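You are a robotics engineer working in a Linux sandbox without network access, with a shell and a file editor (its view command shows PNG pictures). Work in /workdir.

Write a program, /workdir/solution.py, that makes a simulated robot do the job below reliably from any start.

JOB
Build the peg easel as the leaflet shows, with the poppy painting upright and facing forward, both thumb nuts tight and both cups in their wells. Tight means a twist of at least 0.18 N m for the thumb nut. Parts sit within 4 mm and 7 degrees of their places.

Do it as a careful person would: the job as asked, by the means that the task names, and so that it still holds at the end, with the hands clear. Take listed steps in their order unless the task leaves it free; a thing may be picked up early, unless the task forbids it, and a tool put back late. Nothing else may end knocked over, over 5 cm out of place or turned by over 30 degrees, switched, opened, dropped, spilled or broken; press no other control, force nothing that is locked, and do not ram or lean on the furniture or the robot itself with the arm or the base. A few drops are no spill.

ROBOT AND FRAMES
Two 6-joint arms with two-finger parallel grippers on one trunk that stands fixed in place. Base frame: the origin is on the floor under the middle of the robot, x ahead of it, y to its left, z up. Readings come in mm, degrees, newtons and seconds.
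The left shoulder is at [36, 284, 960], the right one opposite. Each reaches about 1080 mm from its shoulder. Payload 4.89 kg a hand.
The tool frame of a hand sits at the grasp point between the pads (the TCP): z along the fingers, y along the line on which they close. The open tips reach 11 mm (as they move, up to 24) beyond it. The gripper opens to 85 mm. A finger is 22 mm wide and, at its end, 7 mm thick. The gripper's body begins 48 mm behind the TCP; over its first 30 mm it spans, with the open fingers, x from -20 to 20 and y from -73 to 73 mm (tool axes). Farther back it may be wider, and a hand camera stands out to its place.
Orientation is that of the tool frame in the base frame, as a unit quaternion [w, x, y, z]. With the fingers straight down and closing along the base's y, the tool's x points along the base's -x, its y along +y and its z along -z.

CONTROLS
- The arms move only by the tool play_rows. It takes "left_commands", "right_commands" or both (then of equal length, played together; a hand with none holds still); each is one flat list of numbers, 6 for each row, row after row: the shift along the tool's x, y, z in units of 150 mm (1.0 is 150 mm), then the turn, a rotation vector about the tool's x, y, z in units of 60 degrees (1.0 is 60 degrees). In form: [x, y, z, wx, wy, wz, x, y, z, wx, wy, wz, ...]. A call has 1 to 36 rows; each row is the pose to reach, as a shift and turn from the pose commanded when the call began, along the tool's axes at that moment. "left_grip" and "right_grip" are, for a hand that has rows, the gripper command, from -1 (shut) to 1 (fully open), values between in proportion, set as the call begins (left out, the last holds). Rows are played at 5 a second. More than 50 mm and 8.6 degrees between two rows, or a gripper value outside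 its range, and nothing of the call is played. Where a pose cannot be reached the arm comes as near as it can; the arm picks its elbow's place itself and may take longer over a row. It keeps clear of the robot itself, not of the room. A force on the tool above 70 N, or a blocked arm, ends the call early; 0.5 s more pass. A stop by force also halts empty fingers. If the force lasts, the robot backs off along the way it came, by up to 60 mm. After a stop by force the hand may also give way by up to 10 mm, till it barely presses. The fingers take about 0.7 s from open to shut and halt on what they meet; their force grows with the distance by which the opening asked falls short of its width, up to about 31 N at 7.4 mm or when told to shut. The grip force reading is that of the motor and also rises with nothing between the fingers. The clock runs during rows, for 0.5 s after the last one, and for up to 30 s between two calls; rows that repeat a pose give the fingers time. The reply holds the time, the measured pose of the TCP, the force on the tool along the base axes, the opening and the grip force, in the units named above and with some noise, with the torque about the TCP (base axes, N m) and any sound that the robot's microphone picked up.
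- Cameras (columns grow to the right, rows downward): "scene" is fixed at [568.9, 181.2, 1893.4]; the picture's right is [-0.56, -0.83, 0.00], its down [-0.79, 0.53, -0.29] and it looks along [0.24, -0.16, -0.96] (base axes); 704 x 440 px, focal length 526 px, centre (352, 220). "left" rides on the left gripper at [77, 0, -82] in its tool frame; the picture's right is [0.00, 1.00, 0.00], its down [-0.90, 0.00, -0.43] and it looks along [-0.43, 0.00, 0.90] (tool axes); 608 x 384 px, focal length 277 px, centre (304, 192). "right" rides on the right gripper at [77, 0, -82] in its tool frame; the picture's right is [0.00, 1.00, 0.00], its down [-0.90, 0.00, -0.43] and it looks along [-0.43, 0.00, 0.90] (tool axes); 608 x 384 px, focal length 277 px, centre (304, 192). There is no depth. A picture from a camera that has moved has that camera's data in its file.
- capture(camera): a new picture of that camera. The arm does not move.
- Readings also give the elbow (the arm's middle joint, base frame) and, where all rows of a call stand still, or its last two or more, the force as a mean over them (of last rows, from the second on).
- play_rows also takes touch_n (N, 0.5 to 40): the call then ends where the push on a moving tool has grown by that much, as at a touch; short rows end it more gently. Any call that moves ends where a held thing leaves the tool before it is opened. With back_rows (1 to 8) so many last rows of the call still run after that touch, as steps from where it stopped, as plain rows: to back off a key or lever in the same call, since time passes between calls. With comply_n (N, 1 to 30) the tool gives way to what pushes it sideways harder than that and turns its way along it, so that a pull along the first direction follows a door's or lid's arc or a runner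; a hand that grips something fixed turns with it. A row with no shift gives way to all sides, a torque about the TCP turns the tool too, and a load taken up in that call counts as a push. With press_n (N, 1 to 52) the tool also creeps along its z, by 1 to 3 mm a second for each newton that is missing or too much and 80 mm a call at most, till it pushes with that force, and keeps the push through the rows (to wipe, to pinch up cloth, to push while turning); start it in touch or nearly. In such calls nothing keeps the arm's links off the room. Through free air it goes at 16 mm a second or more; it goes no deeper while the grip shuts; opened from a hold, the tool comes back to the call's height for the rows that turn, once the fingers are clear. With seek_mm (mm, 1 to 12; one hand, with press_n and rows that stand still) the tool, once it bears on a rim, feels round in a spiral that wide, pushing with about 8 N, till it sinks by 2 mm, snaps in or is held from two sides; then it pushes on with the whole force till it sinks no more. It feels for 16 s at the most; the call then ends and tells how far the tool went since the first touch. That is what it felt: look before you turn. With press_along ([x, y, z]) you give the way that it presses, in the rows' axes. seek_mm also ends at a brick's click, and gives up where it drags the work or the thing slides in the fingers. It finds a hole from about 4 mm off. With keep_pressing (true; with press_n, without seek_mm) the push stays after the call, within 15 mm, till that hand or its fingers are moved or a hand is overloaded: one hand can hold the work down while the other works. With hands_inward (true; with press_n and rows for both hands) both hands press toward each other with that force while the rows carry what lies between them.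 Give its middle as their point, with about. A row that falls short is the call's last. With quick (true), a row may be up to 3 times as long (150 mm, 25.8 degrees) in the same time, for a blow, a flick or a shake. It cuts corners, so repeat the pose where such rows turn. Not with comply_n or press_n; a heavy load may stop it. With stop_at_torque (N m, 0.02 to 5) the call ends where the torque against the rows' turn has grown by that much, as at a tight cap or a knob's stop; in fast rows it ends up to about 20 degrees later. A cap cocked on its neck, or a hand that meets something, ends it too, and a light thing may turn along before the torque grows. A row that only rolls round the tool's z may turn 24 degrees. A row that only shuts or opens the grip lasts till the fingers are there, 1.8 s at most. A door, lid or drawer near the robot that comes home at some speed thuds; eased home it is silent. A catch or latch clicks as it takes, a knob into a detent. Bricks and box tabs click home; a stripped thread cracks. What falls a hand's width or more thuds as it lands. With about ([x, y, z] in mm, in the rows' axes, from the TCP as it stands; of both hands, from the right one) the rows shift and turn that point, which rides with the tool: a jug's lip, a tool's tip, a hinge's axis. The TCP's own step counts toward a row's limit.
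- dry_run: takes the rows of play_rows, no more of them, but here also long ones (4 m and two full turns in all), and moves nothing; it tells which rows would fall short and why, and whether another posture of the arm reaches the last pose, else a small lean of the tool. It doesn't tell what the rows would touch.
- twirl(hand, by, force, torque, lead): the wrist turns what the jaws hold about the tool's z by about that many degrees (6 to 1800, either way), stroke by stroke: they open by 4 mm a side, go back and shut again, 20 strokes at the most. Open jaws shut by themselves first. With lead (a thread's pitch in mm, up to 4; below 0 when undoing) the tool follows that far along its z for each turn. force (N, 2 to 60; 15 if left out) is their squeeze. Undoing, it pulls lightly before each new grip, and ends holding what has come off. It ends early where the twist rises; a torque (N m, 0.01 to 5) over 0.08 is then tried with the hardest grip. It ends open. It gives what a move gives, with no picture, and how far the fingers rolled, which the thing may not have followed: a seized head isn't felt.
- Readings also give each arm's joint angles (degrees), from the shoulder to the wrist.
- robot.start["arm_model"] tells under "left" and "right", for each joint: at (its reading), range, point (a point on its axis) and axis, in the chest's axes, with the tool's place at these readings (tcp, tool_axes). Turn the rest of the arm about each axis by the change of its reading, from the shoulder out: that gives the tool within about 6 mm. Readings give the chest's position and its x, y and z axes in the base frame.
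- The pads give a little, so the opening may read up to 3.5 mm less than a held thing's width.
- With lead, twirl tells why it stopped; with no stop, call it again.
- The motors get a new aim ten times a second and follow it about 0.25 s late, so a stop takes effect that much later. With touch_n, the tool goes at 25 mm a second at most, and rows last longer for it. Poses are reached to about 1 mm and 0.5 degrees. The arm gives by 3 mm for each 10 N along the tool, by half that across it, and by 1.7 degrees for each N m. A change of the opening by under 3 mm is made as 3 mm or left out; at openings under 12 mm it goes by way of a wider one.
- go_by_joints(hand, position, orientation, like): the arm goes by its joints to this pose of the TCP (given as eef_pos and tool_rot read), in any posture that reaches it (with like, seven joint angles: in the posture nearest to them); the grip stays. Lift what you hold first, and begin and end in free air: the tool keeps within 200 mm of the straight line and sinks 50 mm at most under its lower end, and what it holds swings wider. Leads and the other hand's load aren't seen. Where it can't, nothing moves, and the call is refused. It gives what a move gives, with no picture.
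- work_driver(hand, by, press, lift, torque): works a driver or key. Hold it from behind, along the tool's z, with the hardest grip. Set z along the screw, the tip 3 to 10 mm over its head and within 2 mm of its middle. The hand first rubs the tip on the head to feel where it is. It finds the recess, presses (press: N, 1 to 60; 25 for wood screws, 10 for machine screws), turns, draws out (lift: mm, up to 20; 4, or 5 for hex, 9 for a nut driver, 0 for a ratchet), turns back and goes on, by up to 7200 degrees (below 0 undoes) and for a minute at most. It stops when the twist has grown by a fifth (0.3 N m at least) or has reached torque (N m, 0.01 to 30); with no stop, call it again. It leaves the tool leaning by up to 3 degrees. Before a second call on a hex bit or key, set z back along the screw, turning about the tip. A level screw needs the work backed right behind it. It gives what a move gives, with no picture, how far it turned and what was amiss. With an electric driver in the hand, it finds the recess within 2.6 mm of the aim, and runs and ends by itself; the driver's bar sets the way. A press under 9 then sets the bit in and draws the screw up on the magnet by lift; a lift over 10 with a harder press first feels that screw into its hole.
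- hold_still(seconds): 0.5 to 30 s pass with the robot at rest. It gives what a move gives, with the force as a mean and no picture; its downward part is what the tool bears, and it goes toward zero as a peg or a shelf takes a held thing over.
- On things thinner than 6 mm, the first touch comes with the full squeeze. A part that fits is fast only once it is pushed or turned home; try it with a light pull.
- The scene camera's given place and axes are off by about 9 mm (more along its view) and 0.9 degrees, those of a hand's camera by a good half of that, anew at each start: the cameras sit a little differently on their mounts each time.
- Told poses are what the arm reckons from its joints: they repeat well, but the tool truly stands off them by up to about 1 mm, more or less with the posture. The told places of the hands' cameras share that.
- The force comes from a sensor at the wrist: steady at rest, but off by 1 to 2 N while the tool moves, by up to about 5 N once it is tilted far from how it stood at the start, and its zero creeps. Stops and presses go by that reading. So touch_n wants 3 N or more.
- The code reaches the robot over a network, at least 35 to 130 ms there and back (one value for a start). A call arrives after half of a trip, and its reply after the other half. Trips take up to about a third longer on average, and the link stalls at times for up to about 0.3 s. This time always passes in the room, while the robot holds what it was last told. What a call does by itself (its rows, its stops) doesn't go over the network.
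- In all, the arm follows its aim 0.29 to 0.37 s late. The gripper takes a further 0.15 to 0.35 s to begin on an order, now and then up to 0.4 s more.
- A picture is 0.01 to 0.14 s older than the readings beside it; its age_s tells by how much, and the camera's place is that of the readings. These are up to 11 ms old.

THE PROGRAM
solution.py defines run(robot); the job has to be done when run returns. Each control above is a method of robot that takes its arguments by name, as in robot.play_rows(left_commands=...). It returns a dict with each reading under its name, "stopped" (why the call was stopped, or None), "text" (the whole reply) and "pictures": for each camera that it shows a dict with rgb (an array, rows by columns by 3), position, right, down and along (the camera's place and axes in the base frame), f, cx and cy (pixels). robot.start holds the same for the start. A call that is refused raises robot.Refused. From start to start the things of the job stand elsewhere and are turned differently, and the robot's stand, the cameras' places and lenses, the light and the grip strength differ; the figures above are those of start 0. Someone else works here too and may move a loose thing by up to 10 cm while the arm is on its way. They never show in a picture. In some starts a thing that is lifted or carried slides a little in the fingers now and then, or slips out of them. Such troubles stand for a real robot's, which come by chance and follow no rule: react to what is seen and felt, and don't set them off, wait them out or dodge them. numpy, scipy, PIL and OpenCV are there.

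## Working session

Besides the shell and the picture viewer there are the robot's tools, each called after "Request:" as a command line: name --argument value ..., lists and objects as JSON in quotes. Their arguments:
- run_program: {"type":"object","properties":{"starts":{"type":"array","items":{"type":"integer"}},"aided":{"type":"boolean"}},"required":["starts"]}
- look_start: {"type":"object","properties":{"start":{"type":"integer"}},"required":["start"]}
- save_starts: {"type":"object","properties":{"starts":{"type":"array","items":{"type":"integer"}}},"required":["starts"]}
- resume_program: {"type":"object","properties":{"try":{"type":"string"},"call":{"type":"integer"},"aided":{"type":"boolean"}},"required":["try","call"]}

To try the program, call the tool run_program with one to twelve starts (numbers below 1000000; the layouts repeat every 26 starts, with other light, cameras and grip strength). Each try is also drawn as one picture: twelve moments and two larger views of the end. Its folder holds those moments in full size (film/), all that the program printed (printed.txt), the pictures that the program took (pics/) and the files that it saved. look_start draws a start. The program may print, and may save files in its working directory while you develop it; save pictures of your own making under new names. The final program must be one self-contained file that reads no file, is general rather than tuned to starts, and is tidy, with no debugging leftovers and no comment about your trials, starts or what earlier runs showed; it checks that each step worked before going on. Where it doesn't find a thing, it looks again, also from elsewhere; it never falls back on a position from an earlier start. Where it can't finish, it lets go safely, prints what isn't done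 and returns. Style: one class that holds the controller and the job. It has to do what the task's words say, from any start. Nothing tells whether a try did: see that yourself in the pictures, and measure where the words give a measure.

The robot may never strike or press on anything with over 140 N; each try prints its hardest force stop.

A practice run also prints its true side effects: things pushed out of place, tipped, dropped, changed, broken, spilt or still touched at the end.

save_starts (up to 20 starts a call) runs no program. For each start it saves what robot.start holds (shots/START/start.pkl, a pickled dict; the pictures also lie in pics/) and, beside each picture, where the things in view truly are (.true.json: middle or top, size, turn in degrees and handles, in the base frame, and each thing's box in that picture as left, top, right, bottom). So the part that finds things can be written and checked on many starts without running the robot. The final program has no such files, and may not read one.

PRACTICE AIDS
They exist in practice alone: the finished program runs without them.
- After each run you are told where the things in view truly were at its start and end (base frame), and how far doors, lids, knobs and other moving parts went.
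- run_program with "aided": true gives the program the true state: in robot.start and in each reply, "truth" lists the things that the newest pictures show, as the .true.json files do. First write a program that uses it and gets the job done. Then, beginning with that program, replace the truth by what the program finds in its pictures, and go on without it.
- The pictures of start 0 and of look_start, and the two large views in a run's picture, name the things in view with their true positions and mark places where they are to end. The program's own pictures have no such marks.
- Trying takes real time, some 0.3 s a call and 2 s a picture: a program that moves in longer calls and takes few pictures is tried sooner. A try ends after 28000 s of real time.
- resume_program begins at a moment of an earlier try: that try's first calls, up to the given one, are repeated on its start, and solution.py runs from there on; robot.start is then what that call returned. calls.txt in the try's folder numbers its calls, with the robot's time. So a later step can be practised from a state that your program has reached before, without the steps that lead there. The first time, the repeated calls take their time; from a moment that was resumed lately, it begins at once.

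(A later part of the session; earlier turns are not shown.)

View /workdir/tmp/a.png

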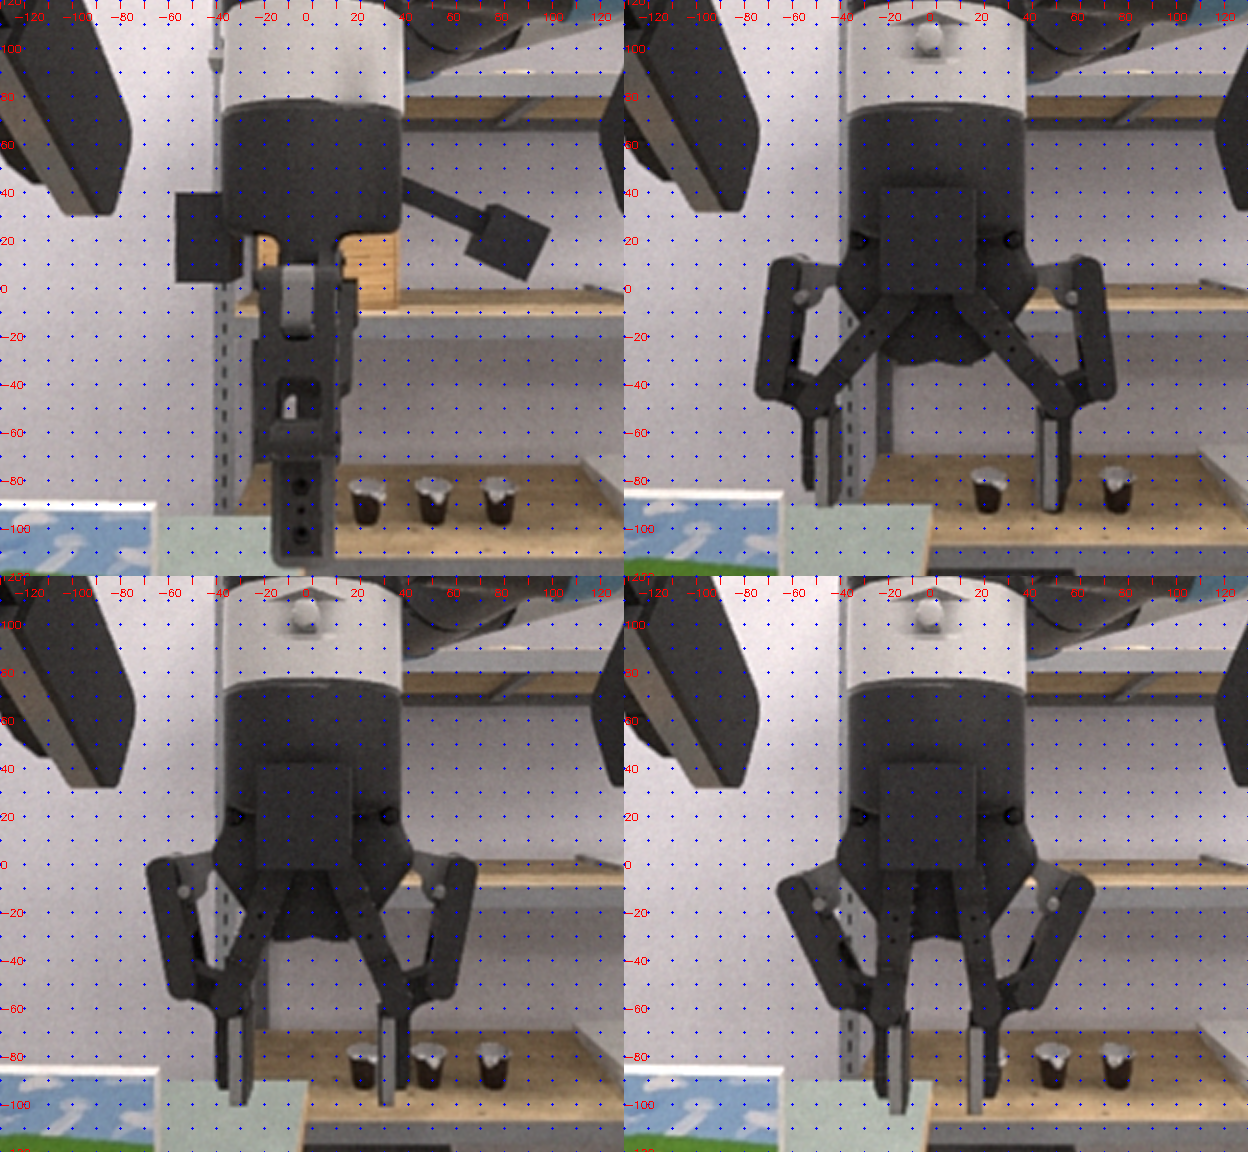

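View /workdir/tmp/b.png

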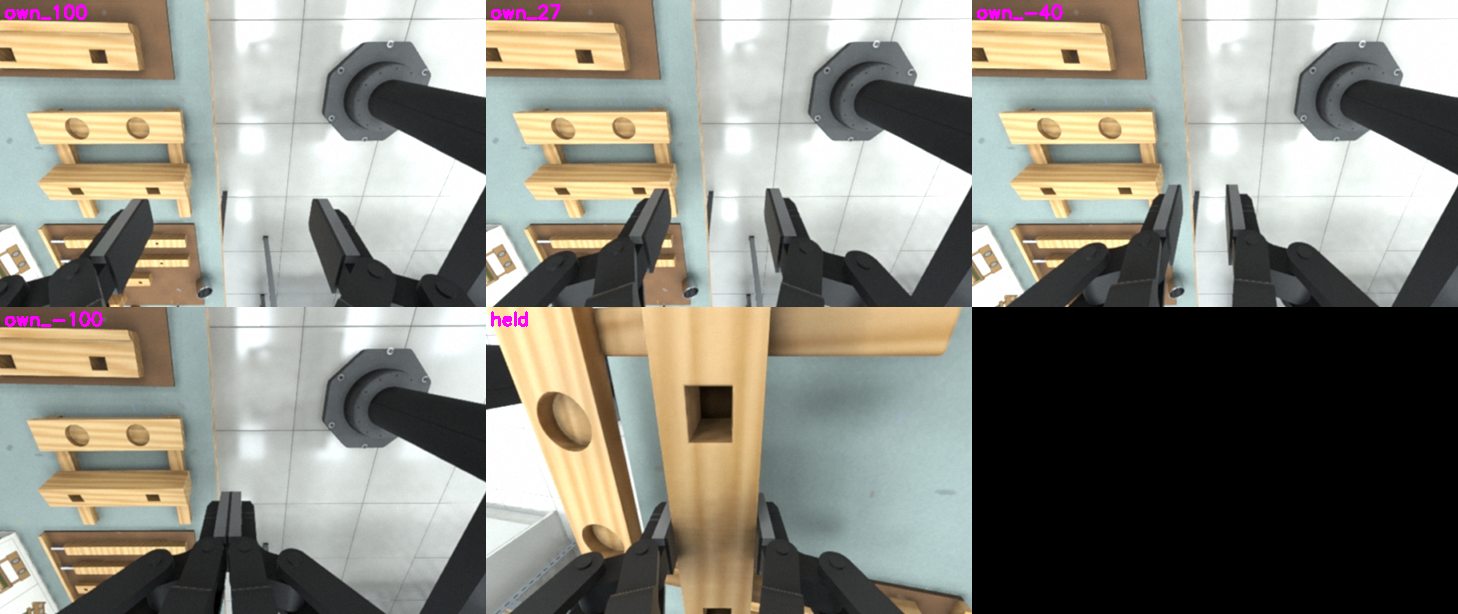

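```bash
cd /workdir; python3 - <<'E'
import pickle,numpy as np
from scipy.spatial.transform import Rotation as Rot
np.set_printoptions(precision=3,suppress=True,linewidth=160)
A=[];F=[];Z=[]
for s in range(26):
    d=pickle.load(open(f'shots/{s}/start.pkl','rb'))
    for h in('left','right'):
        p=d['pictures'][h]; q=d[h+'_tool_rot']; R=Rot.from_quat(np.roll(q,-1)).as_matrix()
        A.append(np.r_[R.T@(p['position']-d[h+'_eef_pos']),R.T@p['along'],R.T@p['right']]); F.append(p['f']); Z.append(d[h+'_eef_pos']+q+[d[h+'_finger_gap']])
A=np.array(A);print(A.mean(0),A.std(0),min(F),max(F)); Z=np.array(Z); print(Z[::2].min(0),Z[::2].max(0),Z[1::2].min(0),Z[1::2].max(0),sep='\n')
E
mkdir -p src; cat > src/10_head.py <<'E'
"""Builds the peg easel of the leaflet with two arms, their hand cameras and their force sensors.

Lengths are in mm, angles in degrees, poses are 4 x 4 matrices. The base is first set with its front
to the robot, for the uprights and the pegs, and then turned round, so that its top leans into reach.
Parts are found by fitting the edges of their models to the pictures.
"""
from types import SimpleNamespace as Record

import cv2
import numpy as np
from scipy.spatial.transform import Rotation

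EYE = np.eye(4)
UP = np.array([0.0, 0.0, 1.0])
SIDES = {"left": 1, "right": -1}


# ---------------------------------------------------------------- poses

def shift(x=0.0, y=0.0, z=0.0):
    pose = np.eye(4)
    pose[:3, 3] = x, y, z
    return pose


def spin(vector):
    pose = np.eye(4)
    pose[:3, :3] = Rotation.from_rotvec(np.radians(vector)).as_matrix()
    return pose


def turn(axis, degrees):
    return spin(np.eye(3)["xyz".index(axis)] * degrees)


def twist(vector):
    return shift(*vector[:3]) @ spin(vector[3:])


def untwist(pose):
    return np.r_[pose[:3, 3], np.degrees(Rotation.from_matrix(pose[:3, :3]).as_rotvec())]


def inverse(pose):
    return np.linalg.inv(pose)


def carry(pose, points):
    return np.asarray(points, float) @ pose[:3, :3].T + pose[:3, 3]


def length(vectors):
    return np.linalg.norm(vectors, axis=-1)


def unit(vectors):
    vectors = np.asarray(vectors, float)
    return vectors / np.maximum(length(vectors), 1e-9)[..., None]


def frame(origin, z, y):
    """The pose at origin with this z axis, and its y axis as near to y as can be."""
    pose = np.eye(4)
    z = unit(z)
    x = unit(np.cross(y, z))
    pose[:3] = np.c_[x, np.cross(z, x), z, origin]
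    return pose


def angle(a, b):
    return np.degrees(np.arccos(np.clip(unit(a) @ unit(b), -1, 1)))


def apart(a, b):
    """Distance and angle between two poses."""
    step = untwist(inverse(a) @ b)
    return length(step[:3]), length(step[3:])


def spaced(a, b, spacing, least=2):
    count = max(least, int(np.ceil(length(np.subtract(b, a)) / spacing)) + 1)
    return np.linspace(a, b, count)


DOWN = turn("y", 180)


# ---------------------------------------------------------------- solids

def box(low, high, place=EYE):
    low, high = np.array(low, float), np.array(high, float)
    return place @ shift(*(low + high) / 2), (high - low) / 2


def rod(bottom, top, radius, place=EYE):
    return place @ shift(z=(bottom + top) / 2), np.array([radius, radius, (top - bottom) / 2])


def ring(radius, count):
    """Points, tangents and outward normals of a circle about z."""
    a = (np.arange(count) + 0.5) * 2 * np.pi / count
    out = np.c_[np.cos(a), np.sin(a), 0 * a]
    return out * radius, np.cross(UP, out), out


def round_hole(place, diameter):
    points, tangents, out = ring(diameter / 2, 12 if diameter < 20 else 20)
    return carry(place, points), tangents @ place[:3, :3].T, -out @ place[:3, :3].T, place[:3, 2]


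def square_hole(place, width, depth):
    points, tangents = [], []
    for quarter, (half, off) in enumerate([(width / 2, depth / 2), (depth / 2, width / 2)] * 2):
        side = place @ turn("z", 90 * quarter)
        points.append(carry(side, [[t * half, -off, 0] for t in (-0.7, -0.25, 0.25, 0.7)]))
        tangents.append(np.tile(side[:3, 0], (4, 1)))
    points, tangents = np.vstack(points), np.vstack(tangents)
    return points, tangents, np.cross(place[:3, 2], tangents), place[:3, 2]


def box_edges(place, half):
    """Rows of point, tangent, both face normals and both face widths along the edges of a box."""
    rows = []
    for k in range(3):
        i, j = (k + 1) % 3, (k + 2) % 3
        count = int(np.clip(half[k] / 3, 2, 26))
        for a, b in ((-1, -1), (-1, 1), (1, -1), (1, 1)):
            for t in (np.arange(count) + 0.5) / count * 2 - 1:
                point = np.zeros(3)
                point[[k, i, j]] = t * (half[k] - 1), a * half[i], b * half[j]
                rows.append(np.r_[carry(place, point), place[:3, k], a * place[:3, i], b * place[:3, j],
                                  2 * half[j], 2 * half[i]])
    return np.array(rows)


def rod_edges(place, half, eye):
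    """The same rows for the rims of a rod and for its sides as seen from eye."""
    radius, height = half[0], half[2]
    points, tangents, out = ring(radius, 24 if radius > 5 else 8)
    sizes = np.tile([2 * height, 2 * radius], (len(out), 1))
    rows = [np.c_[points + s * height * UP, tangents, out, 0 * out + s * UP, sizes] for s in (-1, 1)]
    eye = carry(inverse(place), eye)
    if length(eye[:2]) > radius * 1.05:
        for s in (-1, 1):
            a = np.arctan2(eye[1], eye[0]) + s * np.arccos(radius / length(eye[:2]))
            side = np.array([np.cos(a), np.sin(a), 0])
            to_eye = unit(eye * [1, 1, 0] - radius * side)
            rows += [np.r_[radius * side + z * UP, UP, side + to_eye, side - to_eye, 99, 99][None]
                     for z in spaced(1.5 - height, height - 1.5, 2.5)]
    rows = np.vstack(rows)
    rows[:, :12] = (rows[:, :12].reshape(-1, 4, 3) @ place[:3, :3].T).reshape(-1, 12)
    rows[:, :3] += place[:3, 3]
    return rows


def hidden(points, eye, place, half, is_rod=False):
    """Which points the solid hides from eye."""
    back = inverse(place)
    start = carry(back, points)
    way = carry(back, eye) - start
    way[np.abs(way) < 1e-9] = 1e-9
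    half = half - 0.25
    a, b = (-half - start) / way, (half - start) / way
    enter, leave = np.minimum(a, b).max(1), np.maximum(a, b).min(1)
    if is_rod:
        square = (way[:, :2] ** 2).sum(1)
        middle = -(start[:, :2] * way[:, :2]).sum(1) / square
        span = np.sqrt(np.maximum(middle ** 2 - ((start[:, :2] ** 2).sum(1) - half[0] ** 2) / square, 0))
        enter, leave = np.maximum(enter, middle - span), np.minimum(leave, middle + span)
    return np.maximum(enter, 0) < np.minimum(leave, 1)


def distances(points, place, half, is_rod=False):
    """Distances from a solid's surface, negative inside."""
    local = np.abs((points - place[:3, 3]) @ place[:3, :3])
    over = np.stack([length(local[..., :2]) - half[0], local[..., 2] - half[2]], -1) if is_rod else local - half
    return length(np.maximum(over, 0)) + np.minimum(over.max(-1), 0)


def shape(name, boxes=(), rods=(), holes=(), rests=(EYE,), twins=(EYE,), colour="wood"):
    """A model: its solids, the edges that a picture shows, how it can lie and its equivalent poses."""
    edges, cloud = [np.zeros((0, 14))], []
    for k, (place, half) in enumerate(boxes):
        rows = box_edges(place, half)
        for other in list(boxes[:k]) + list(boxes[k + 1:]):
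            rows = rows[distances(rows[:, :3], *other) > 0.3]
        edges.append(rows)
        cloud += [rows[::2, :3], carry(place, half * (np.indices((2, 2, 2)).reshape(3, -1).T * 2 - 1))]
    for place, half in rods:
        cloud += [carry(place, ring(half[0], 12)[0] + z * half[2] * UP) for z in (-1, 0, 1)]
    cloud = np.vstack(cloud)
    middle = (cloud.min(0) + cloud.max(0)) / 2
    rests = [shift(*-carry(rest, middle)[:2], -carry(rest, cloud)[:, 2].min()) @ rest for rest in rests]
    return Record(name=name, boxes=boxes, rods=rods, holes=holes, edges=np.vstack(edges), cloud=cloud, middle=middle,
                  radius=length(cloud - middle).max(), rests=rests, twins=twins, colour=colour, round=not boxes,
                  solids=[(*s, False) for s in boxes] + [(*s, True) for s in rods], grasps=[])


def outline(model, eye, focal):
    """Points, tangents, outward directions and kinds (0 crease, 1 silhouette, 2 hole) of the visible edges."""
    rows = np.vstack([model.edges] + [rod_edges(place, half, eye) for place, half in model.rods])
    sight = eye - rows[:, :3]
    facing = np.c_[(sight * rows[:, 6:9]).sum(1), (sight * rows[:, 9:12]).sum(1)]
    pixels = focal * facing * rows[:, 12:] / (sight ** 2).sum(1)[:, None]
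    seen = (facing > 0).any(1) & ~((facing > 0).all(1) & (pixels.min(1) < 2.5))
    rows, facing = rows[seen], facing[seen]
    parts = [(rows[:, :3], rows[:, 3:6], rows[:, 6:9] + rows[:, 9:12], 1 - (facing > 0).all(1))]
    for points, tangents, out, normal in model.holes:
        if unit(eye - points[0]) @ normal > 0.3:
            parts.append((points, tangents, out, np.full(len(points), 2)))
    points, tangents, out, kinds = (np.concatenate(p) for p in zip(*parts))
    seen = ~np.any([hidden(points, eye, *solid) for solid in model.solids], axis=0)
    return points[seen], tangents[seen], out[seen], kinds[seen]


# ---------------------------------------------------------------- the hand

LENS = frame([76.6, 0, -81.6], [-0.4302, 0, 0.9027], [-0.9027, 0, -0.4302])


def tip(gap):
    """How far the fingertips reach beyond the TCP at this opening."""
    return np.sqrt(57.15 ** 2 - (gap / 2 - 6) ** 2) - 33.15


def hand_balls(gap):
    """Rows of centre and radius of balls that fill the hand, in the tool frame."""
    y, z = gap / 2, tip(gap)
    knuckle = -68 - 20 * (gap / 85) ** 2
    finger = [(x, y + 3.5, z - d, 3.5) for x in (-7.5, 0, 7.5) for d in (3.5, 11, 19, 27, 34)]
    finger += [(x, y + t, z, 0) for x in (-11, 11) for t in (0, 7)]
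    finger += [(x, y + 7.5, z - d, 6) for x in (-5, 5) for d in (13, 23, 33)]
    finger += [(x, y + 10, z - 48, 11) for x in (-9, 9)] + [(x, y / 2 + 11, z / 2 - 65, 11) for x in (-9, 9)]
    finger += [(0, y + 23, z - 52, 13), (0, y / 2 + 40, (z - 52 + knuckle) / 2, 14), (0, 56, knuckle, 14),
               (0, 13, -68, 21), (0, 22, -88, 22), (84, 7, -98, 19)]
    finger = np.array(finger, float)
    body = [(0, 0, -d, 42) for d in (122, 148, 175, 205)] + [(0, 0, -242, 50), (0, 0, -265, 48),
                                                             (-44, 0, -102, 25), (55, 0, -115, 10)]
    return np.vstack([finger, finger * [1, -1, 1, 1], body])


def finger_mask(gap, lens, picture):
    """Where a hand's picture shows its own fingers."""
    y, z = gap / 2, tip(gap)
    pieces = [[(11.5, y - 0.3, z + 0.5), (11.5, y + 8, z + 0.5), (11.5, y - 0.3, z - 38), (11.5, y + 8, z - 38)],
              [(11, y + 2, z - 6), (11, y + 14, z - 6), (11, y + 2, z - 45), (11, y + 16, z - 45)],
              [(20, y + 1, z - 38), (20, y + 18, z - 38), (20, 2, -70), (20, 22, -70)],
              [(15, y + 8, z - 38), (15, y + 33, z - 43), (15, 70, -72), (15, y + 8, z - 60)]]
    mask = np.zeros(picture.rgb.shape[:2], np.uint8)
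    for piece in pieces:
        corners = np.vstack([piece, np.array(piece) * [-1, 1, 1]])
        for side in (1, -1):
            pixels = project(picture, lens, corners * [1, side, 1])[0]
            cv2.fillConvexPoly(mask, cv2.convexHull(np.int32(np.round(pixels))), 1)
    return mask


def pinches(place, size, width, spots, tilts, faces=(0,), deepest=22.0):
    """Grasps that close along place's y on a block of this size in x and z, from its faces (0 is the top)."""
    grasps = []
    for face in faces:
        side = place @ turn("y", face)
        height = size[1] if face % 180 == 0 else size[0]
        depth = min(height - 2.5, deepest)
        for tilt in tilts:
            corner = 11 * abs(np.sin(np.radians(tilt)))
            for spot in spots:
                tool = shift(z=height / 2 - depth + corner) @ turn("y", 180 + tilt) @ shift(z=-tip(width))
                middle = carry(tool, [0, 0, tip(width) - min(depth, 20) / 2])
                for roll in (0, 180):
                    grasps.append(Record(pose=side @ shift(spot - middle[0]) @ tool @ turn("z", roll), width=width,
                                         spot=spot, tilt=tilt, face=face, cost=0.0))
    return grasps


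# ---------------------------------------------------------------- the kit

LEAN = 12.0
MAST = shift(0, 14.6, 55) @ turn("x", -LEAN)
SOCKET_DEPTH = 34.0
BOARD_THICKNESS = 6.0
ALL_ROUND = [turn("z", a) for a in range(0, 360, 15)]
ON_ALL_SIDES = [turn("x", a) for a in (0, 180, 90, -90)]

BASE = shape(
    "base",
    [box((-110, -19, -44.5), (110, 19, 0), MAST), box((-110, -102.5, 16), (110, -54.5, 30))]
    + [box((x - 10.6, -102, 0), (x + 10.6, 102, 16)) for x in (-89.8, 89.8)],
    holes=[square_hole(MAST @ shift(x), 20.2, 16) for x in (-60, 60)]
    + [round_hole(shift(x, -78.5, 30), 34.2) for x in (-45, 45)])
UPRIGHT = shape(
    "upright", [box((-10, -8, 0), (10, 8, 239))], [rod(239, 270, 2.5)],
    [round_hole(turn("x", 90 * s) @ shift(0, 56 * s, 8), 6.5) for s in (1, -1)],
    rests=[turn("x", -90), turn("y", 90)], twins=[EYE, turn("z", 180)])
LEDGE = shape(
    "ledge", [box((-110, -27, 0), (110, 27, 20)), box((-110, -27, 20), (110, -17.5, 29))],
    holes=[square_hole(shift(x, 11, z) @ turn("x", a), 20.7, 16.6) for x in (-60, 60) for z, a in ((20, 0), (0, 180))],
    rests=[EYE, turn("x", 169), turn("x", 90), turn("x", -90)])
HOLDER = shape(
    "holder", [box((-80, -27, 9), (80, 27, 23)), box((-80, -27, 0), (80, -19.5, 9)), box((-80, 20, 0), (80, 27, 9))],
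    holes=[square_hole(shift(x, 11, z) @ turn("x", a), 20.7, 16.6) for x in (-60, 60) for z, a in ((23, 0), (9, 180))],
    rests=ON_ALL_SIDES)
RAIL = shape(
    "rail", [box((-80, -12, 0), (80, 12, 16))],
    holes=[round_hole(shift(x, 0, z) @ turn("x", a), 8.6) for x in (-60, 60) for z, a in ((16, 0), (0, 180))],
    rests=[EYE, turn("x", 90)], twins=[EYE, turn("z", 180)])
PAINTING = shape("painting", [box((-90, -8, 0), (90, 8, 130))], colour="canvas")
PEG = shape("peg", rods=[rod(0, 18, 7.8), rod(-24, 0, 3), rod(-26, -24, 2)],
            rests=[turn("y", 90), EYE, turn("y", 180)], twins=ALL_ROUND, colour="red")
NUT = shape("nut", rods=[rod(4, 14, 12.7), rod(0, 4, 8)],
            holes=[round_hole(shift(z=14), 6), round_hole(turn("x", 180), 6)],
            rests=[EYE, turn("y", 90), turn("y", 180)], twins=ALL_ROUND, colour="brass")
CUP = shape("cup", rods=[rod(0, 28.5, 16.5), rod(28.5, 30, 17.2)],
            rests=[EYE, turn("y", 90), turn("y", 180)], twins=ALL_ROUND, colour="metal")
BLOCK = shape("peg block", [box((-40.5, -13, 0), (40.5, 13, 30))],
              holes=[round_hole(shift(x, 0, 30), 7) for x in (-27, 27)])
BOARD = shape("parts board", [box((-150, -130, 0), (150, 130, BOARD_THICKNESS)),
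                              box((140, -130, BOARD_THICKNESS), (150, 130, 18))], colour="board")


# ---------------------------------------------------------------- pictures

def project(picture, lens, points):
    """Pixels and depths of points, seen from the pose lens."""
    local = (np.asarray(points, float) - lens[:3, 3]) @ lens[:3, :3]
    return picture.centre + picture.f * local[..., :2] / np.maximum(local[..., 2:], 1), local[..., 2]


def sample(image, pixels):
    pixels = np.float32(pixels)
    return cv2.remap(image, pixels[..., 0], pixels[..., 1], cv2.INTER_CUBIC, borderMode=cv2.BORDER_REPLICATE)


E
cat > src/20_arm.py <<'E'
class Setback(Exception):
    """A step did not work out."""


class EaselBuilder:
    def __init__(self, robot):
        self.robot = robot
        self.reading = dict(robot.start)
        self.random = np.random.default_rng(0)
        self.links = {side: self.measure_links(side) for side in SIDES}
        self.aim = {side: self.tool(side) for side in SIDES}
        self.mount = {side: np.eye(4) for side in SIDES}
        self.held = {side: None for side in SIDES}
        self.things = []
        self.table = Record(height=740.0, near=None, far=None)

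    # ------------------------------------------------------------ kinematics

    def measure_links(self, side):
        model = self.robot.start["arm_model"][side]
        point, across = np.array(model["point"], float), np.array(model["axis"][1], float)
        flat = point - np.outer(point @ across, across)
        down = np.array(model["tool_axes"][2], float)
        wrist = point[5] + unit(model["axis"][5]) * (unit(model["axis"][5]) @ (point[6] - point[5]))
        return Record(root=point[0] + self.robot.start["chest position"], upper=length(flat[3] - flat[1]),
                      fore=length(flat[4] - flat[3]), offset=(wrist - point[0]) @ across,
                      wrist=length(wrist - point[5]), hand=(model["tcp"] - wrist) @ down,
                      limits=np.delete(np.array(model["range"], float), 2, axis=0))

    def solve_joints(self, side, poses):
        """Joint angles for tool poses, and how many mm of reach are to spare (negative: out of reach)."""
        arm, sign = self.links[side], SIDES[side]
        poses = np.asarray(poses)
        x, z = poses[..., :3, 0], poses[..., :3, 2]
        wrist = poses[..., :3, 3] - arm.hand * z - arm.root
        heading = np.arctan2(wrist[..., 1], wrist[..., 0])
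        heading = heading - np.arcsin(np.clip(arm.offset / length(wrist[..., :2]), -1, 1))
        ahead = np.stack([np.cos(heading), np.sin(heading), 0 * heading], -1)
        across = np.cross(UP, ahead)
        link = unit(np.cross(z, across))
        end = wrist - arm.wrist * link
        out, up = (end * ahead).sum(-1), end[..., 2]
        span = np.hypot(out, up)
        elbow = np.arccos(np.clip((span ** 2 - arm.upper ** 2 - arm.fore ** 2) / (2 * arm.upper * arm.fore), -1, 1))
        shoulder = np.arctan2(out, up) - np.arctan2(arm.fore * np.sin(elbow), arm.upper + arm.fore * np.cos(elbow))
        pitch = shoulder + elbow + np.pi / 2 - np.arctan2((link * ahead).sum(-1), link[..., 2])
        swing = np.arccos(np.clip(-sign * (z * across).sum(-1), -1, 1))
        roll = -sign * np.arctan2((np.cross(x, link) * z).sum(-1), -(link * x).sum(-1))
        joints = np.degrees(np.stack([-sign * heading, shoulder, elbow, pitch, swing, roll], -1))
        joints[..., 3] = (joints[..., 3] + 75) % 360 - 75
        allowed = ((joints > arm.limits[:, 0] + 6) & (joints < arm.limits[:, 1] - 6)).all(-1)
        allowed &= (np.sin(swing) > 0.4) & (joints[..., 3] > 25) & (joints[..., 2] < 145)
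        return joints, np.where(allowed, arm.upper + arm.fore - span - 3, -99.0)

    def arm_at(self, side, joints):
        """The tool's pose at these joint angles, and balls that fill the arm behind the hand."""
        arm, sign = self.links[side], SIDES[side]
        heading, shoulder, elbow, pitch, swing, roll = np.radians(joints)
        ahead = np.array([np.cos(heading), -sign * np.sin(heading), 0])
        across = np.array([-ahead[1], ahead[0], 0])
        upper, fore, link, normal = (np.sin(a) * ahead + np.cos(a) * UP for a in (
            shoulder, shoulder + elbow, shoulder + elbow - pitch + np.pi / 2, shoulder + elbow - pitch + np.pi))
        bend = arm.root + arm.upper * upper
        end = bend + arm.fore * fore
        knuckle = end + arm.offset * across
        z = np.sin(swing) * normal - sign * np.cos(swing) * across
        x = -np.cos(roll) * link + sign * np.sin(roll) * np.cross(z, link)
        pose = np.eye(4)
        pose[:3] = np.c_[x, np.cross(z, x), z, knuckle + arm.wrist * link + arm.hand * z]
        balls = [np.r_[bend + t * arm.fore * fore, 62 - 16 * t] for t in np.linspace(0, 1, 10)]
        balls += [np.r_[end + t * arm.offset * across, 50] for t in (-0.2, 0.3, 0.65, 1)]
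        balls += [np.r_[knuckle + t * link, 48] for t in (-25, 50)]
        balls += [np.r_[bend + arm.offset * across, 70]]
        return pose, np.array(balls)

    # ------------------------------------------------------------ readings and calls

    def tool(self, side):
        pose = shift(*self.reading[side + "_eef_pos"])
        pose[:3, :3] = Rotation.from_quat(np.roll(self.reading[side + "_tool_rot"], -1)).as_matrix()
        return pose

    def gap(self, side):
        return float(np.clip(self.reading[side + "_finger_gap"], 0, 85))

    def call(self, control, **arguments):
        try:
            reply = getattr(self.robot, control)(**arguments)
        except self.robot.Refused as refusal:
            raise Setback(f"{control} was refused: {refusal}") from None
        self.reading.update(reply)
        for side, thing in self.held.items():
            if thing:
                thing.pose = self.tool(side) @ thing.grip
        return reply

    def play(self, side, poses, gap=None, **options):
        """Plays tool poses as rows, in as many calls as it takes; tells why it stopped, if it did."""
        poses = list(poses)
        if gap is not None:
            options[side + "_grip"] = float(np.clip(gap / 42.5 - 1, -1, 1))
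        while poses:
            rows = np.array([untwist(inverse(self.aim[side]) @ pose) for pose in poses[:36]])
            too_far = np.flatnonzero(length(rows[:, 3:]) > 100)
            rows = rows[:too_far[0]] if len(too_far) else rows
            commands = (rows / [150, 150, 150, 60, 60, 60]).ravel().tolist()
            stopped = self.call("play_rows", **{side + "_commands": commands}, **options)["stopped"]
            self.aim[side], poses = poses[len(rows) - 1], poses[len(rows):]
            if stopped or "press_n" in options or "comply_n" in options:
                self.aim[side] = self.tool(side)
            if stopped:
                return stopped
        return None

    def line(self, side, goal, step=25.0, **options):
        """Moves the tool straight to goal, by step mm a row."""
        start = self.aim[side]
        way = untwist(inverse(start) @ goal)
        count = int(np.ceil(max(length(way[:3]) / step, length(way[3:]) / min(step / 3, 6), 0.5)))
        return self.play(side, [start @ twist(way * (k + 1) / count) for k in range(count)], **options)

    def set_gap(self, side, gap):
        if gap == 0 or abs(gap - self.gap(side)) > 3:
            self.play(side, [self.aim[side]] * 2, gap)

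    # ------------------------------------------------------------ clearance and free moves

    def body(self, side, pose, gap, load=None):
        """Balls that fill an arm with its tool at pose, and points of its load (a model and its grip)."""
        hand = hand_balls(gap)
        balls = [np.c_[carry(pose, hand[:, :3]), hand[:, 3]], self.arm_at(side, self.solve_joints(side, pose)[0])[1]]
        if load:
            points = carry(pose @ load[1], load[0])
            balls.append(np.c_[points, np.zeros(len(points))])
        return np.vstack(balls)

    def load(self, side):
        thing = self.held[side]
        return thing and (carry(inverse(thing.pose), self.cloud(thing)), thing.grip)

    def family(self, thing):
        """A thing with all that is mounted on it."""
        return [thing] + [t for t in self.things if t.seat is not None and thing.model is BASE]

    def cloud(self, thing):
        return np.vstack([carry(self.where(t), t.model.cloud) for t in self.family(thing)])

    def where(self, thing):
        return thing.pose if thing.seat is None else self.base.pose @ thing.seat

    def room(self, balls, without=()):
        """The least distance of balls from the table, the things on it and the space of the leaflet."""
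        centres, radii = balls[:, :3], balls[:, 3]
        height = centres[:, 2] - self.table.height
        before = np.maximum(self.table.near - centres[:, 0], 0) if self.table.near else 0
        least = (np.where(before > 0, np.hypot(np.maximum(height, 0), before), height) - radii).min()
        if self.table.far:
            behind = (self.table.far + 0.55 * height - centres[:, 0]) * 0.87 - radii
            least = min(least, np.maximum(behind, height - 290 - radii).min())
        for thing in self.things:
            if any(thing is t for t in without):
                continue
            pose = self.where(thing)
            near = length(centres - carry(pose, thing.model.middle)) - radii - thing.model.radius < least
            if near.any():
                for place, half, is_rod in thing.model.solids:
                    least = min(least, (distances(centres[near], pose @ place, half, is_rod) - radii[near]).min())
        return least

    def other_arm(self, side):
        other = "left" if side == "right" else "right"
        balls = self.body(other, self.aim[other], self.gap(other), self.load(other))
        return balls[(balls[:, 3] > 10) | (np.arange(len(balls)) % 4 == 0)]

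    def free_room(self, side, pose, other, gap=None):
        """The clearance of an arm and what it holds from everything else."""
        balls = self.body(side, pose, self.gap(side) if gap is None else gap, self.load(side))
        some = balls[(balls[:, 3] > 10) | (np.arange(len(balls)) % 4 == 0)]
        between = (length(some[:, None, :3] - other[:, :3]) - some[:, None, 3] - other[:, 3]).min()
        return min(between - 15, self.room(balls, self.family(self.held[side]) if self.held[side] else ()))

    def joint_leg(self, side, a, b, step):
        """Tool poses from joints a to joints b, easing in and out."""
        rough = [self.arm_at(side, a + (b - a) * t)[0] for t in np.linspace(0, 1, 9)]
        steps = np.array([apart(p, q) for p, q in zip(rough, rough[1:])]) * 8
        count = int(np.ceil(max(steps[:, 0].max() / step, steps[:, 1].max() / min(step / 5, 7), 1)))
        speeds = np.r_[0.35, 0.7, np.ones(count - 1), 0.7, 0.35]
        return [self.arm_at(side, a + (b - a) * t)[0] for t in np.cumsum(speeds) / speeds.sum()]

    def route(self, side, goal):
        """Joint angles of the corners of a clear way to goal, or None."""
        start, other = self.aim[side], self.other_arm(side)
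        (a, b), spare = self.solve_joints(side, [start, goal])
        ends = [self.free_room(side, pose, other) for pose in (start, goal)]
        if spare[1] < 0 or ends[1] < 0:
            return None
        known = {}

        def clear(p, q):
            key = (p.tobytes(), q.tobytes())
            if key not in known:
                known[key] = all(
                    self.free_room(side, pose, other) >= min(
                        20, *(room - 1 + 0.15 * apart(pose, end)[0] for room, end in zip(ends, (start, goal))))
                    for pose in self.joint_leg(side, p, q, 22))
            return known[key]

        def raised(pose):
            inward = unit((self.links[side].root - pose[:3, 3]) * [1, 1, 0])
            moves = [h * UP + d * inward for h, d in ((50, 0), (120, 0), (110, 70), (200, 60), (260, 160), (40, 150))]
            moves += [-90 * pose[:3, 2] + h * UP for h in (0, 80)]
            joints, reach = self.solve_joints(side, [shift(*move) @ pose for move in moves])
            return list(joints[reach > 0])

        def cost(way):
            return sum(length((q - p) * [1, 1, 0.6, 0.4, 0.4, 0.3]) + 3 for p, q in zip(way, way[1:]))

        firsts, lasts = [[]] + [[q] for q in raised(start)], [[]] + [[q] for q in raised(goal)]
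        middles = [[]] + [[np.r_[q[:5], roll]] for q in raised(self.rest_pose(side))[:2] for roll in (a[5], b[5])]
        for middle in middles:
            for way in sorted(([a, *f, *middle, *l, b] for f in firsts for l in lasts), key=cost):
                legs = list(zip(way, way[1:]))
                if all(clear(p, q) for p, q in legs[:1] + legs[:0:-1]):
                    return way
        return None

    def travel(self, side, goal, gap=None):
        """Takes the tool to goal by a clear way, sending the other arm aside if need be."""
        way = self.route(side, goal)
        if way is None and self.park("left" if side == "right" else "right"):
            way = self.route(side, goal)
        if way is None:
            raise Setback(f"no clear way for the {side} hand")
        for a, b in zip(way, way[1:]):
            stopped = self.play(side, self.joint_leg(side, a, b, 28 if self.held[side] else 42))
            if stopped:
                raise Setback(f"the {side} arm was stopped: {stopped}")
        if apart(self.tool(side), goal)[0] > 6:
            self.aim[side] = self.tool(side)
            raise Setback(f"the {side} hand fell short of its goal")
        if gap is not None:
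            self.set_gap(side, gap)

    def rest_pose(self, side):
        return shift(500, 470 * SIDES[side], self.table.height + 300) @ DOWN

    def park(self, side):
        if apart(self.aim[side], self.rest_pose(side))[0] < 5 or self.route(side, self.rest_pose(side)) is None:
            return False
        self.travel(side, self.rest_pose(side))
        return True

E
python3 - <<'E'
import pickle,numpy as np,types,time
src=open('/workdir/src/10_head.py').read()+open('/workdir/src/20_arm.py').read(); g={}; exec(src,g)
np.set_printoptions(precision=2,suppress=True,linewidth=160)
d=pickle.load(open('/workdir/shots/1/start.pkl','rb')); b=g['EaselBuilder'](types.SimpleNamespace(start=d))
for s in('left','right'):
    print(b.links[s]); q,m=b.solve_joints(s,b.tool(s)); print(q,m,d[s+'_joint angles'],g['apart'](b.arm_at(s,q)[0],b.tool(s)))
T=g['shift'](813,-0.9,849.5)@g['turn']('x',-12)@g['DOWN']; q,m=b.solve_joints('right',T); print(q,m,'[23.3, 65.9, 0.0, 29.7, 90.7, 101.2, 23.8]',g['apart'](b.arm_at('right',q)[0],T))
T=g['shift'](812.3,49.3,900.5)@g['turn']('z',-90)@g['turn']('y',-20)@g['DOWN']; q,m=b.solve_joints('left',T); print(q,m,'[11.4, 48.9, 0.0, 58.7, 111.9, 70.5, -77.6]',g['apart'](b.arm_at('left',q)[0],T))
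t=time.time(); print(b.route('left',T)); print(time.time()-t)
E
```

```text
[ 76.955   0.047 -81.405  -0.43    0.      0.903   0.      1.     -0.   ] [0.49  0.446 0.317 0.001 0.001 0.    0.001 0.    0.001] 277.4 277.4
[385.7   146.4   998.7    -0.001  -0.001   1.     -0.001  85.   ]
[ 712.7    615.2   1114.8      0.002    0.001    1.       0.001   85.3  ]
[ 503.8   -432.5    998.3     -0.001   -0.002    1.      -0.003   85.   ]
[ 709.    -145.9   1104.6      0.001    0.001    1.       0.002   85.3  ]
namespace(root=array([ 60. , 419.9, 960. ]), upper=np.float64(424.98488531647496), fore=np.float64(391.9746282836945), offset=np.float64(-133.97951999999998), wrist=np.float64(100.10952000152655), hand=np.float64(242.01256362668204), limits=array([[-170.,  170.],
       [ -95.,  112.],
       [   2.,  164.],
       [ -66.,  273.],
       [-170.,  170.],
       [-175.,  175.]]))
[-44.28 -18.54 111.39  93.09  89.92 -44.28] 352.69651798193314 [-44.2, -18.5, 0.0, 111.3, 93.0, 90.0, -44.3] (np.float64(1.1368683772161603e-13), np.float64(2.0376767347203952e-14))
namespace(root=array([  60. , -420.1,  960. ]), upper=np.float64(425.0170068228944), fore=np.float64(391.9805136420756), offset=np.float64(134.05615), wrist=np.float64(99.99355143250314), hand=np.float64(242.07001501867288), limits=array([[-170.,  170.],
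       [ -95.,  112.],
       [   2.,  164.],
       [ -66.,  273.],
       [-170.,  170.],
       [-175.,  175.]]))
[-6.05 12.83 86.56 99.39 90.   -5.93] 218.76281019858004 [-6.0, 12.8, 0.0, 86.6, 99.4, 90.0, -6.0] (np.float64(0.0), np.float64(6.284626758418815e-15))
[ 23.26  65.78  30.04  91.02 101.01  23.72] 24.860487339683573 [23.3, 65.9, 0.0, 29.7, 90.7, 101.2, 23.8] (np.float64(2.5579538487363607e-13), np.float64(2.0118727719436582e-14))
[ 11.36  48.98  58.56 111.64  70.41 -77.93] 101.18748753126977 [11.4, 48.9, 0.0, 58.7, 111.9, 70.5, -77.6] (np.float64(1.2710574864626038e-13), np.float64(7.270676807578607e-15))
[array([-44.28, -18.54, 111.39,  93.09,  89.92, -44.28]), array([ 11.36,  48.98,  58.56, 111.64,  70.41, -77.93])]
0.043138980865478516
```

```bash
cd /workdir; cat > src/30_see.py <<'E'
    # ------------------------------------------------------------ pictures and edge fitting

    def capture(self, side):
        shot = self.call("capture", camera=side)["pictures"][side]
        other = "left" if side == "right" else "right"
        return Record(side=side, rgb=np.asarray(shot["rgb"]), f=shot["f"], tool=self.tool(side), gap=self.gap(side),
                      centre=np.array([shot["cx"], shot["cy"]]) - 0.5, layers={},
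                      told=frame(shot["position"], shot["along"], shot["down"]),
                      tools={s: self.tool(s) for s in SIDES},
                      other=self.body(other, self.tool(other), self.gap(other)))

    def view_pose(self, target, distance, yaw, pitch):
        """The tool pose whose camera sees target a little above the fingers."""
        pose = turn("z", yaw) @ turn("y", pitch) @ DOWN
        return shift(*np.subtract(target, carry(pose @ LENS, [0, -0.12 * distance, distance]))) @ pose

E
cat > dev/build.sh <<'E'
#!/bin/bash
# build.sh [dev files...] : joins src pieces into solution.py
cd /workdir; cat src/*.py "$@" > solution.py; python3 -m py_compile solution.py && wc -l solution.py
E
chmod +x dev/build.sh
cat > dev/t_survey.py <<'E'

def run(robot):
    import pickle
    b=EaselBuilder(robot); pics=[]
    for side,s in SIDES.items():
        b.park('left' if side=='right' else 'right')
        for (x,y),d,yaw,pitch in VIEWS:
            T=b.view_pose([x,y*s,750],d,yaw*s,pitch); b.travel(side,T); b.play(side,[T]); p=b.capture(side); p.aim=T; pics.append(p)
    pickle.dump(pics,open('survey.pkl','wb'))
VIEWS=[((800,440),330,-10,8),((840,280),300,-80,5),((830,40),320,-70,-12),((810,60),320,0,0),((820,90),290,100,8),((800,300),320,70,12)]
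E
dev/build.sh dev/t_survey.py; python3 - <<'E'
import pickle,types,sys; sys.path.insert(0,'/workdir')
from solution import *
d=pickle.load(open('/workdir/shots/1/start.pkl','rb')); b=EaselBuilder(types.SimpleNamespace(start=d))
for (x,y),d,yaw,pitch in VIEWS:
    T=b.view_pose([x,y,750],d,yaw,pitch); print(T[:3,3].round(),b.solve_joints('left',T))
E
```

```text
611 solution.py
[803. 439. 985.] (array([-10.94873593,  40.51971193,  56.10092745,  89.14324244,
        92.85215319, -20.76232259]), array(92.79807613))
[840. 282. 956.] (array([  1.79948543,  45.04160633,  54.02109993,  98.03777593,
        94.89408561, -78.15671307]), array(85.95718316))
[805. 108. 963.] (array([ 10.01517126,  41.50316586,  61.57964579, 109.15209768,
        79.6285351 , -59.43349288]), array(111.94636719))
[784.  60. 974.] (array([16.9019111 , 46.20599277, 49.40322716, 95.60921993, 90.        ,
       16.9019111 ]), array(71.62654447))
[818. 100. 946.] (array([ 11.25455298,  46.53927781,  54.07073071, 103.52657799,
        82.54737241, 111.44454504]), array(86.11765))
[807. 319. 974.] (array([-6.09246939, 39.22773921, 60.8775893 , 94.76444882, 79.2384283 ,
       63.40411451]), array(109.40233852))
```

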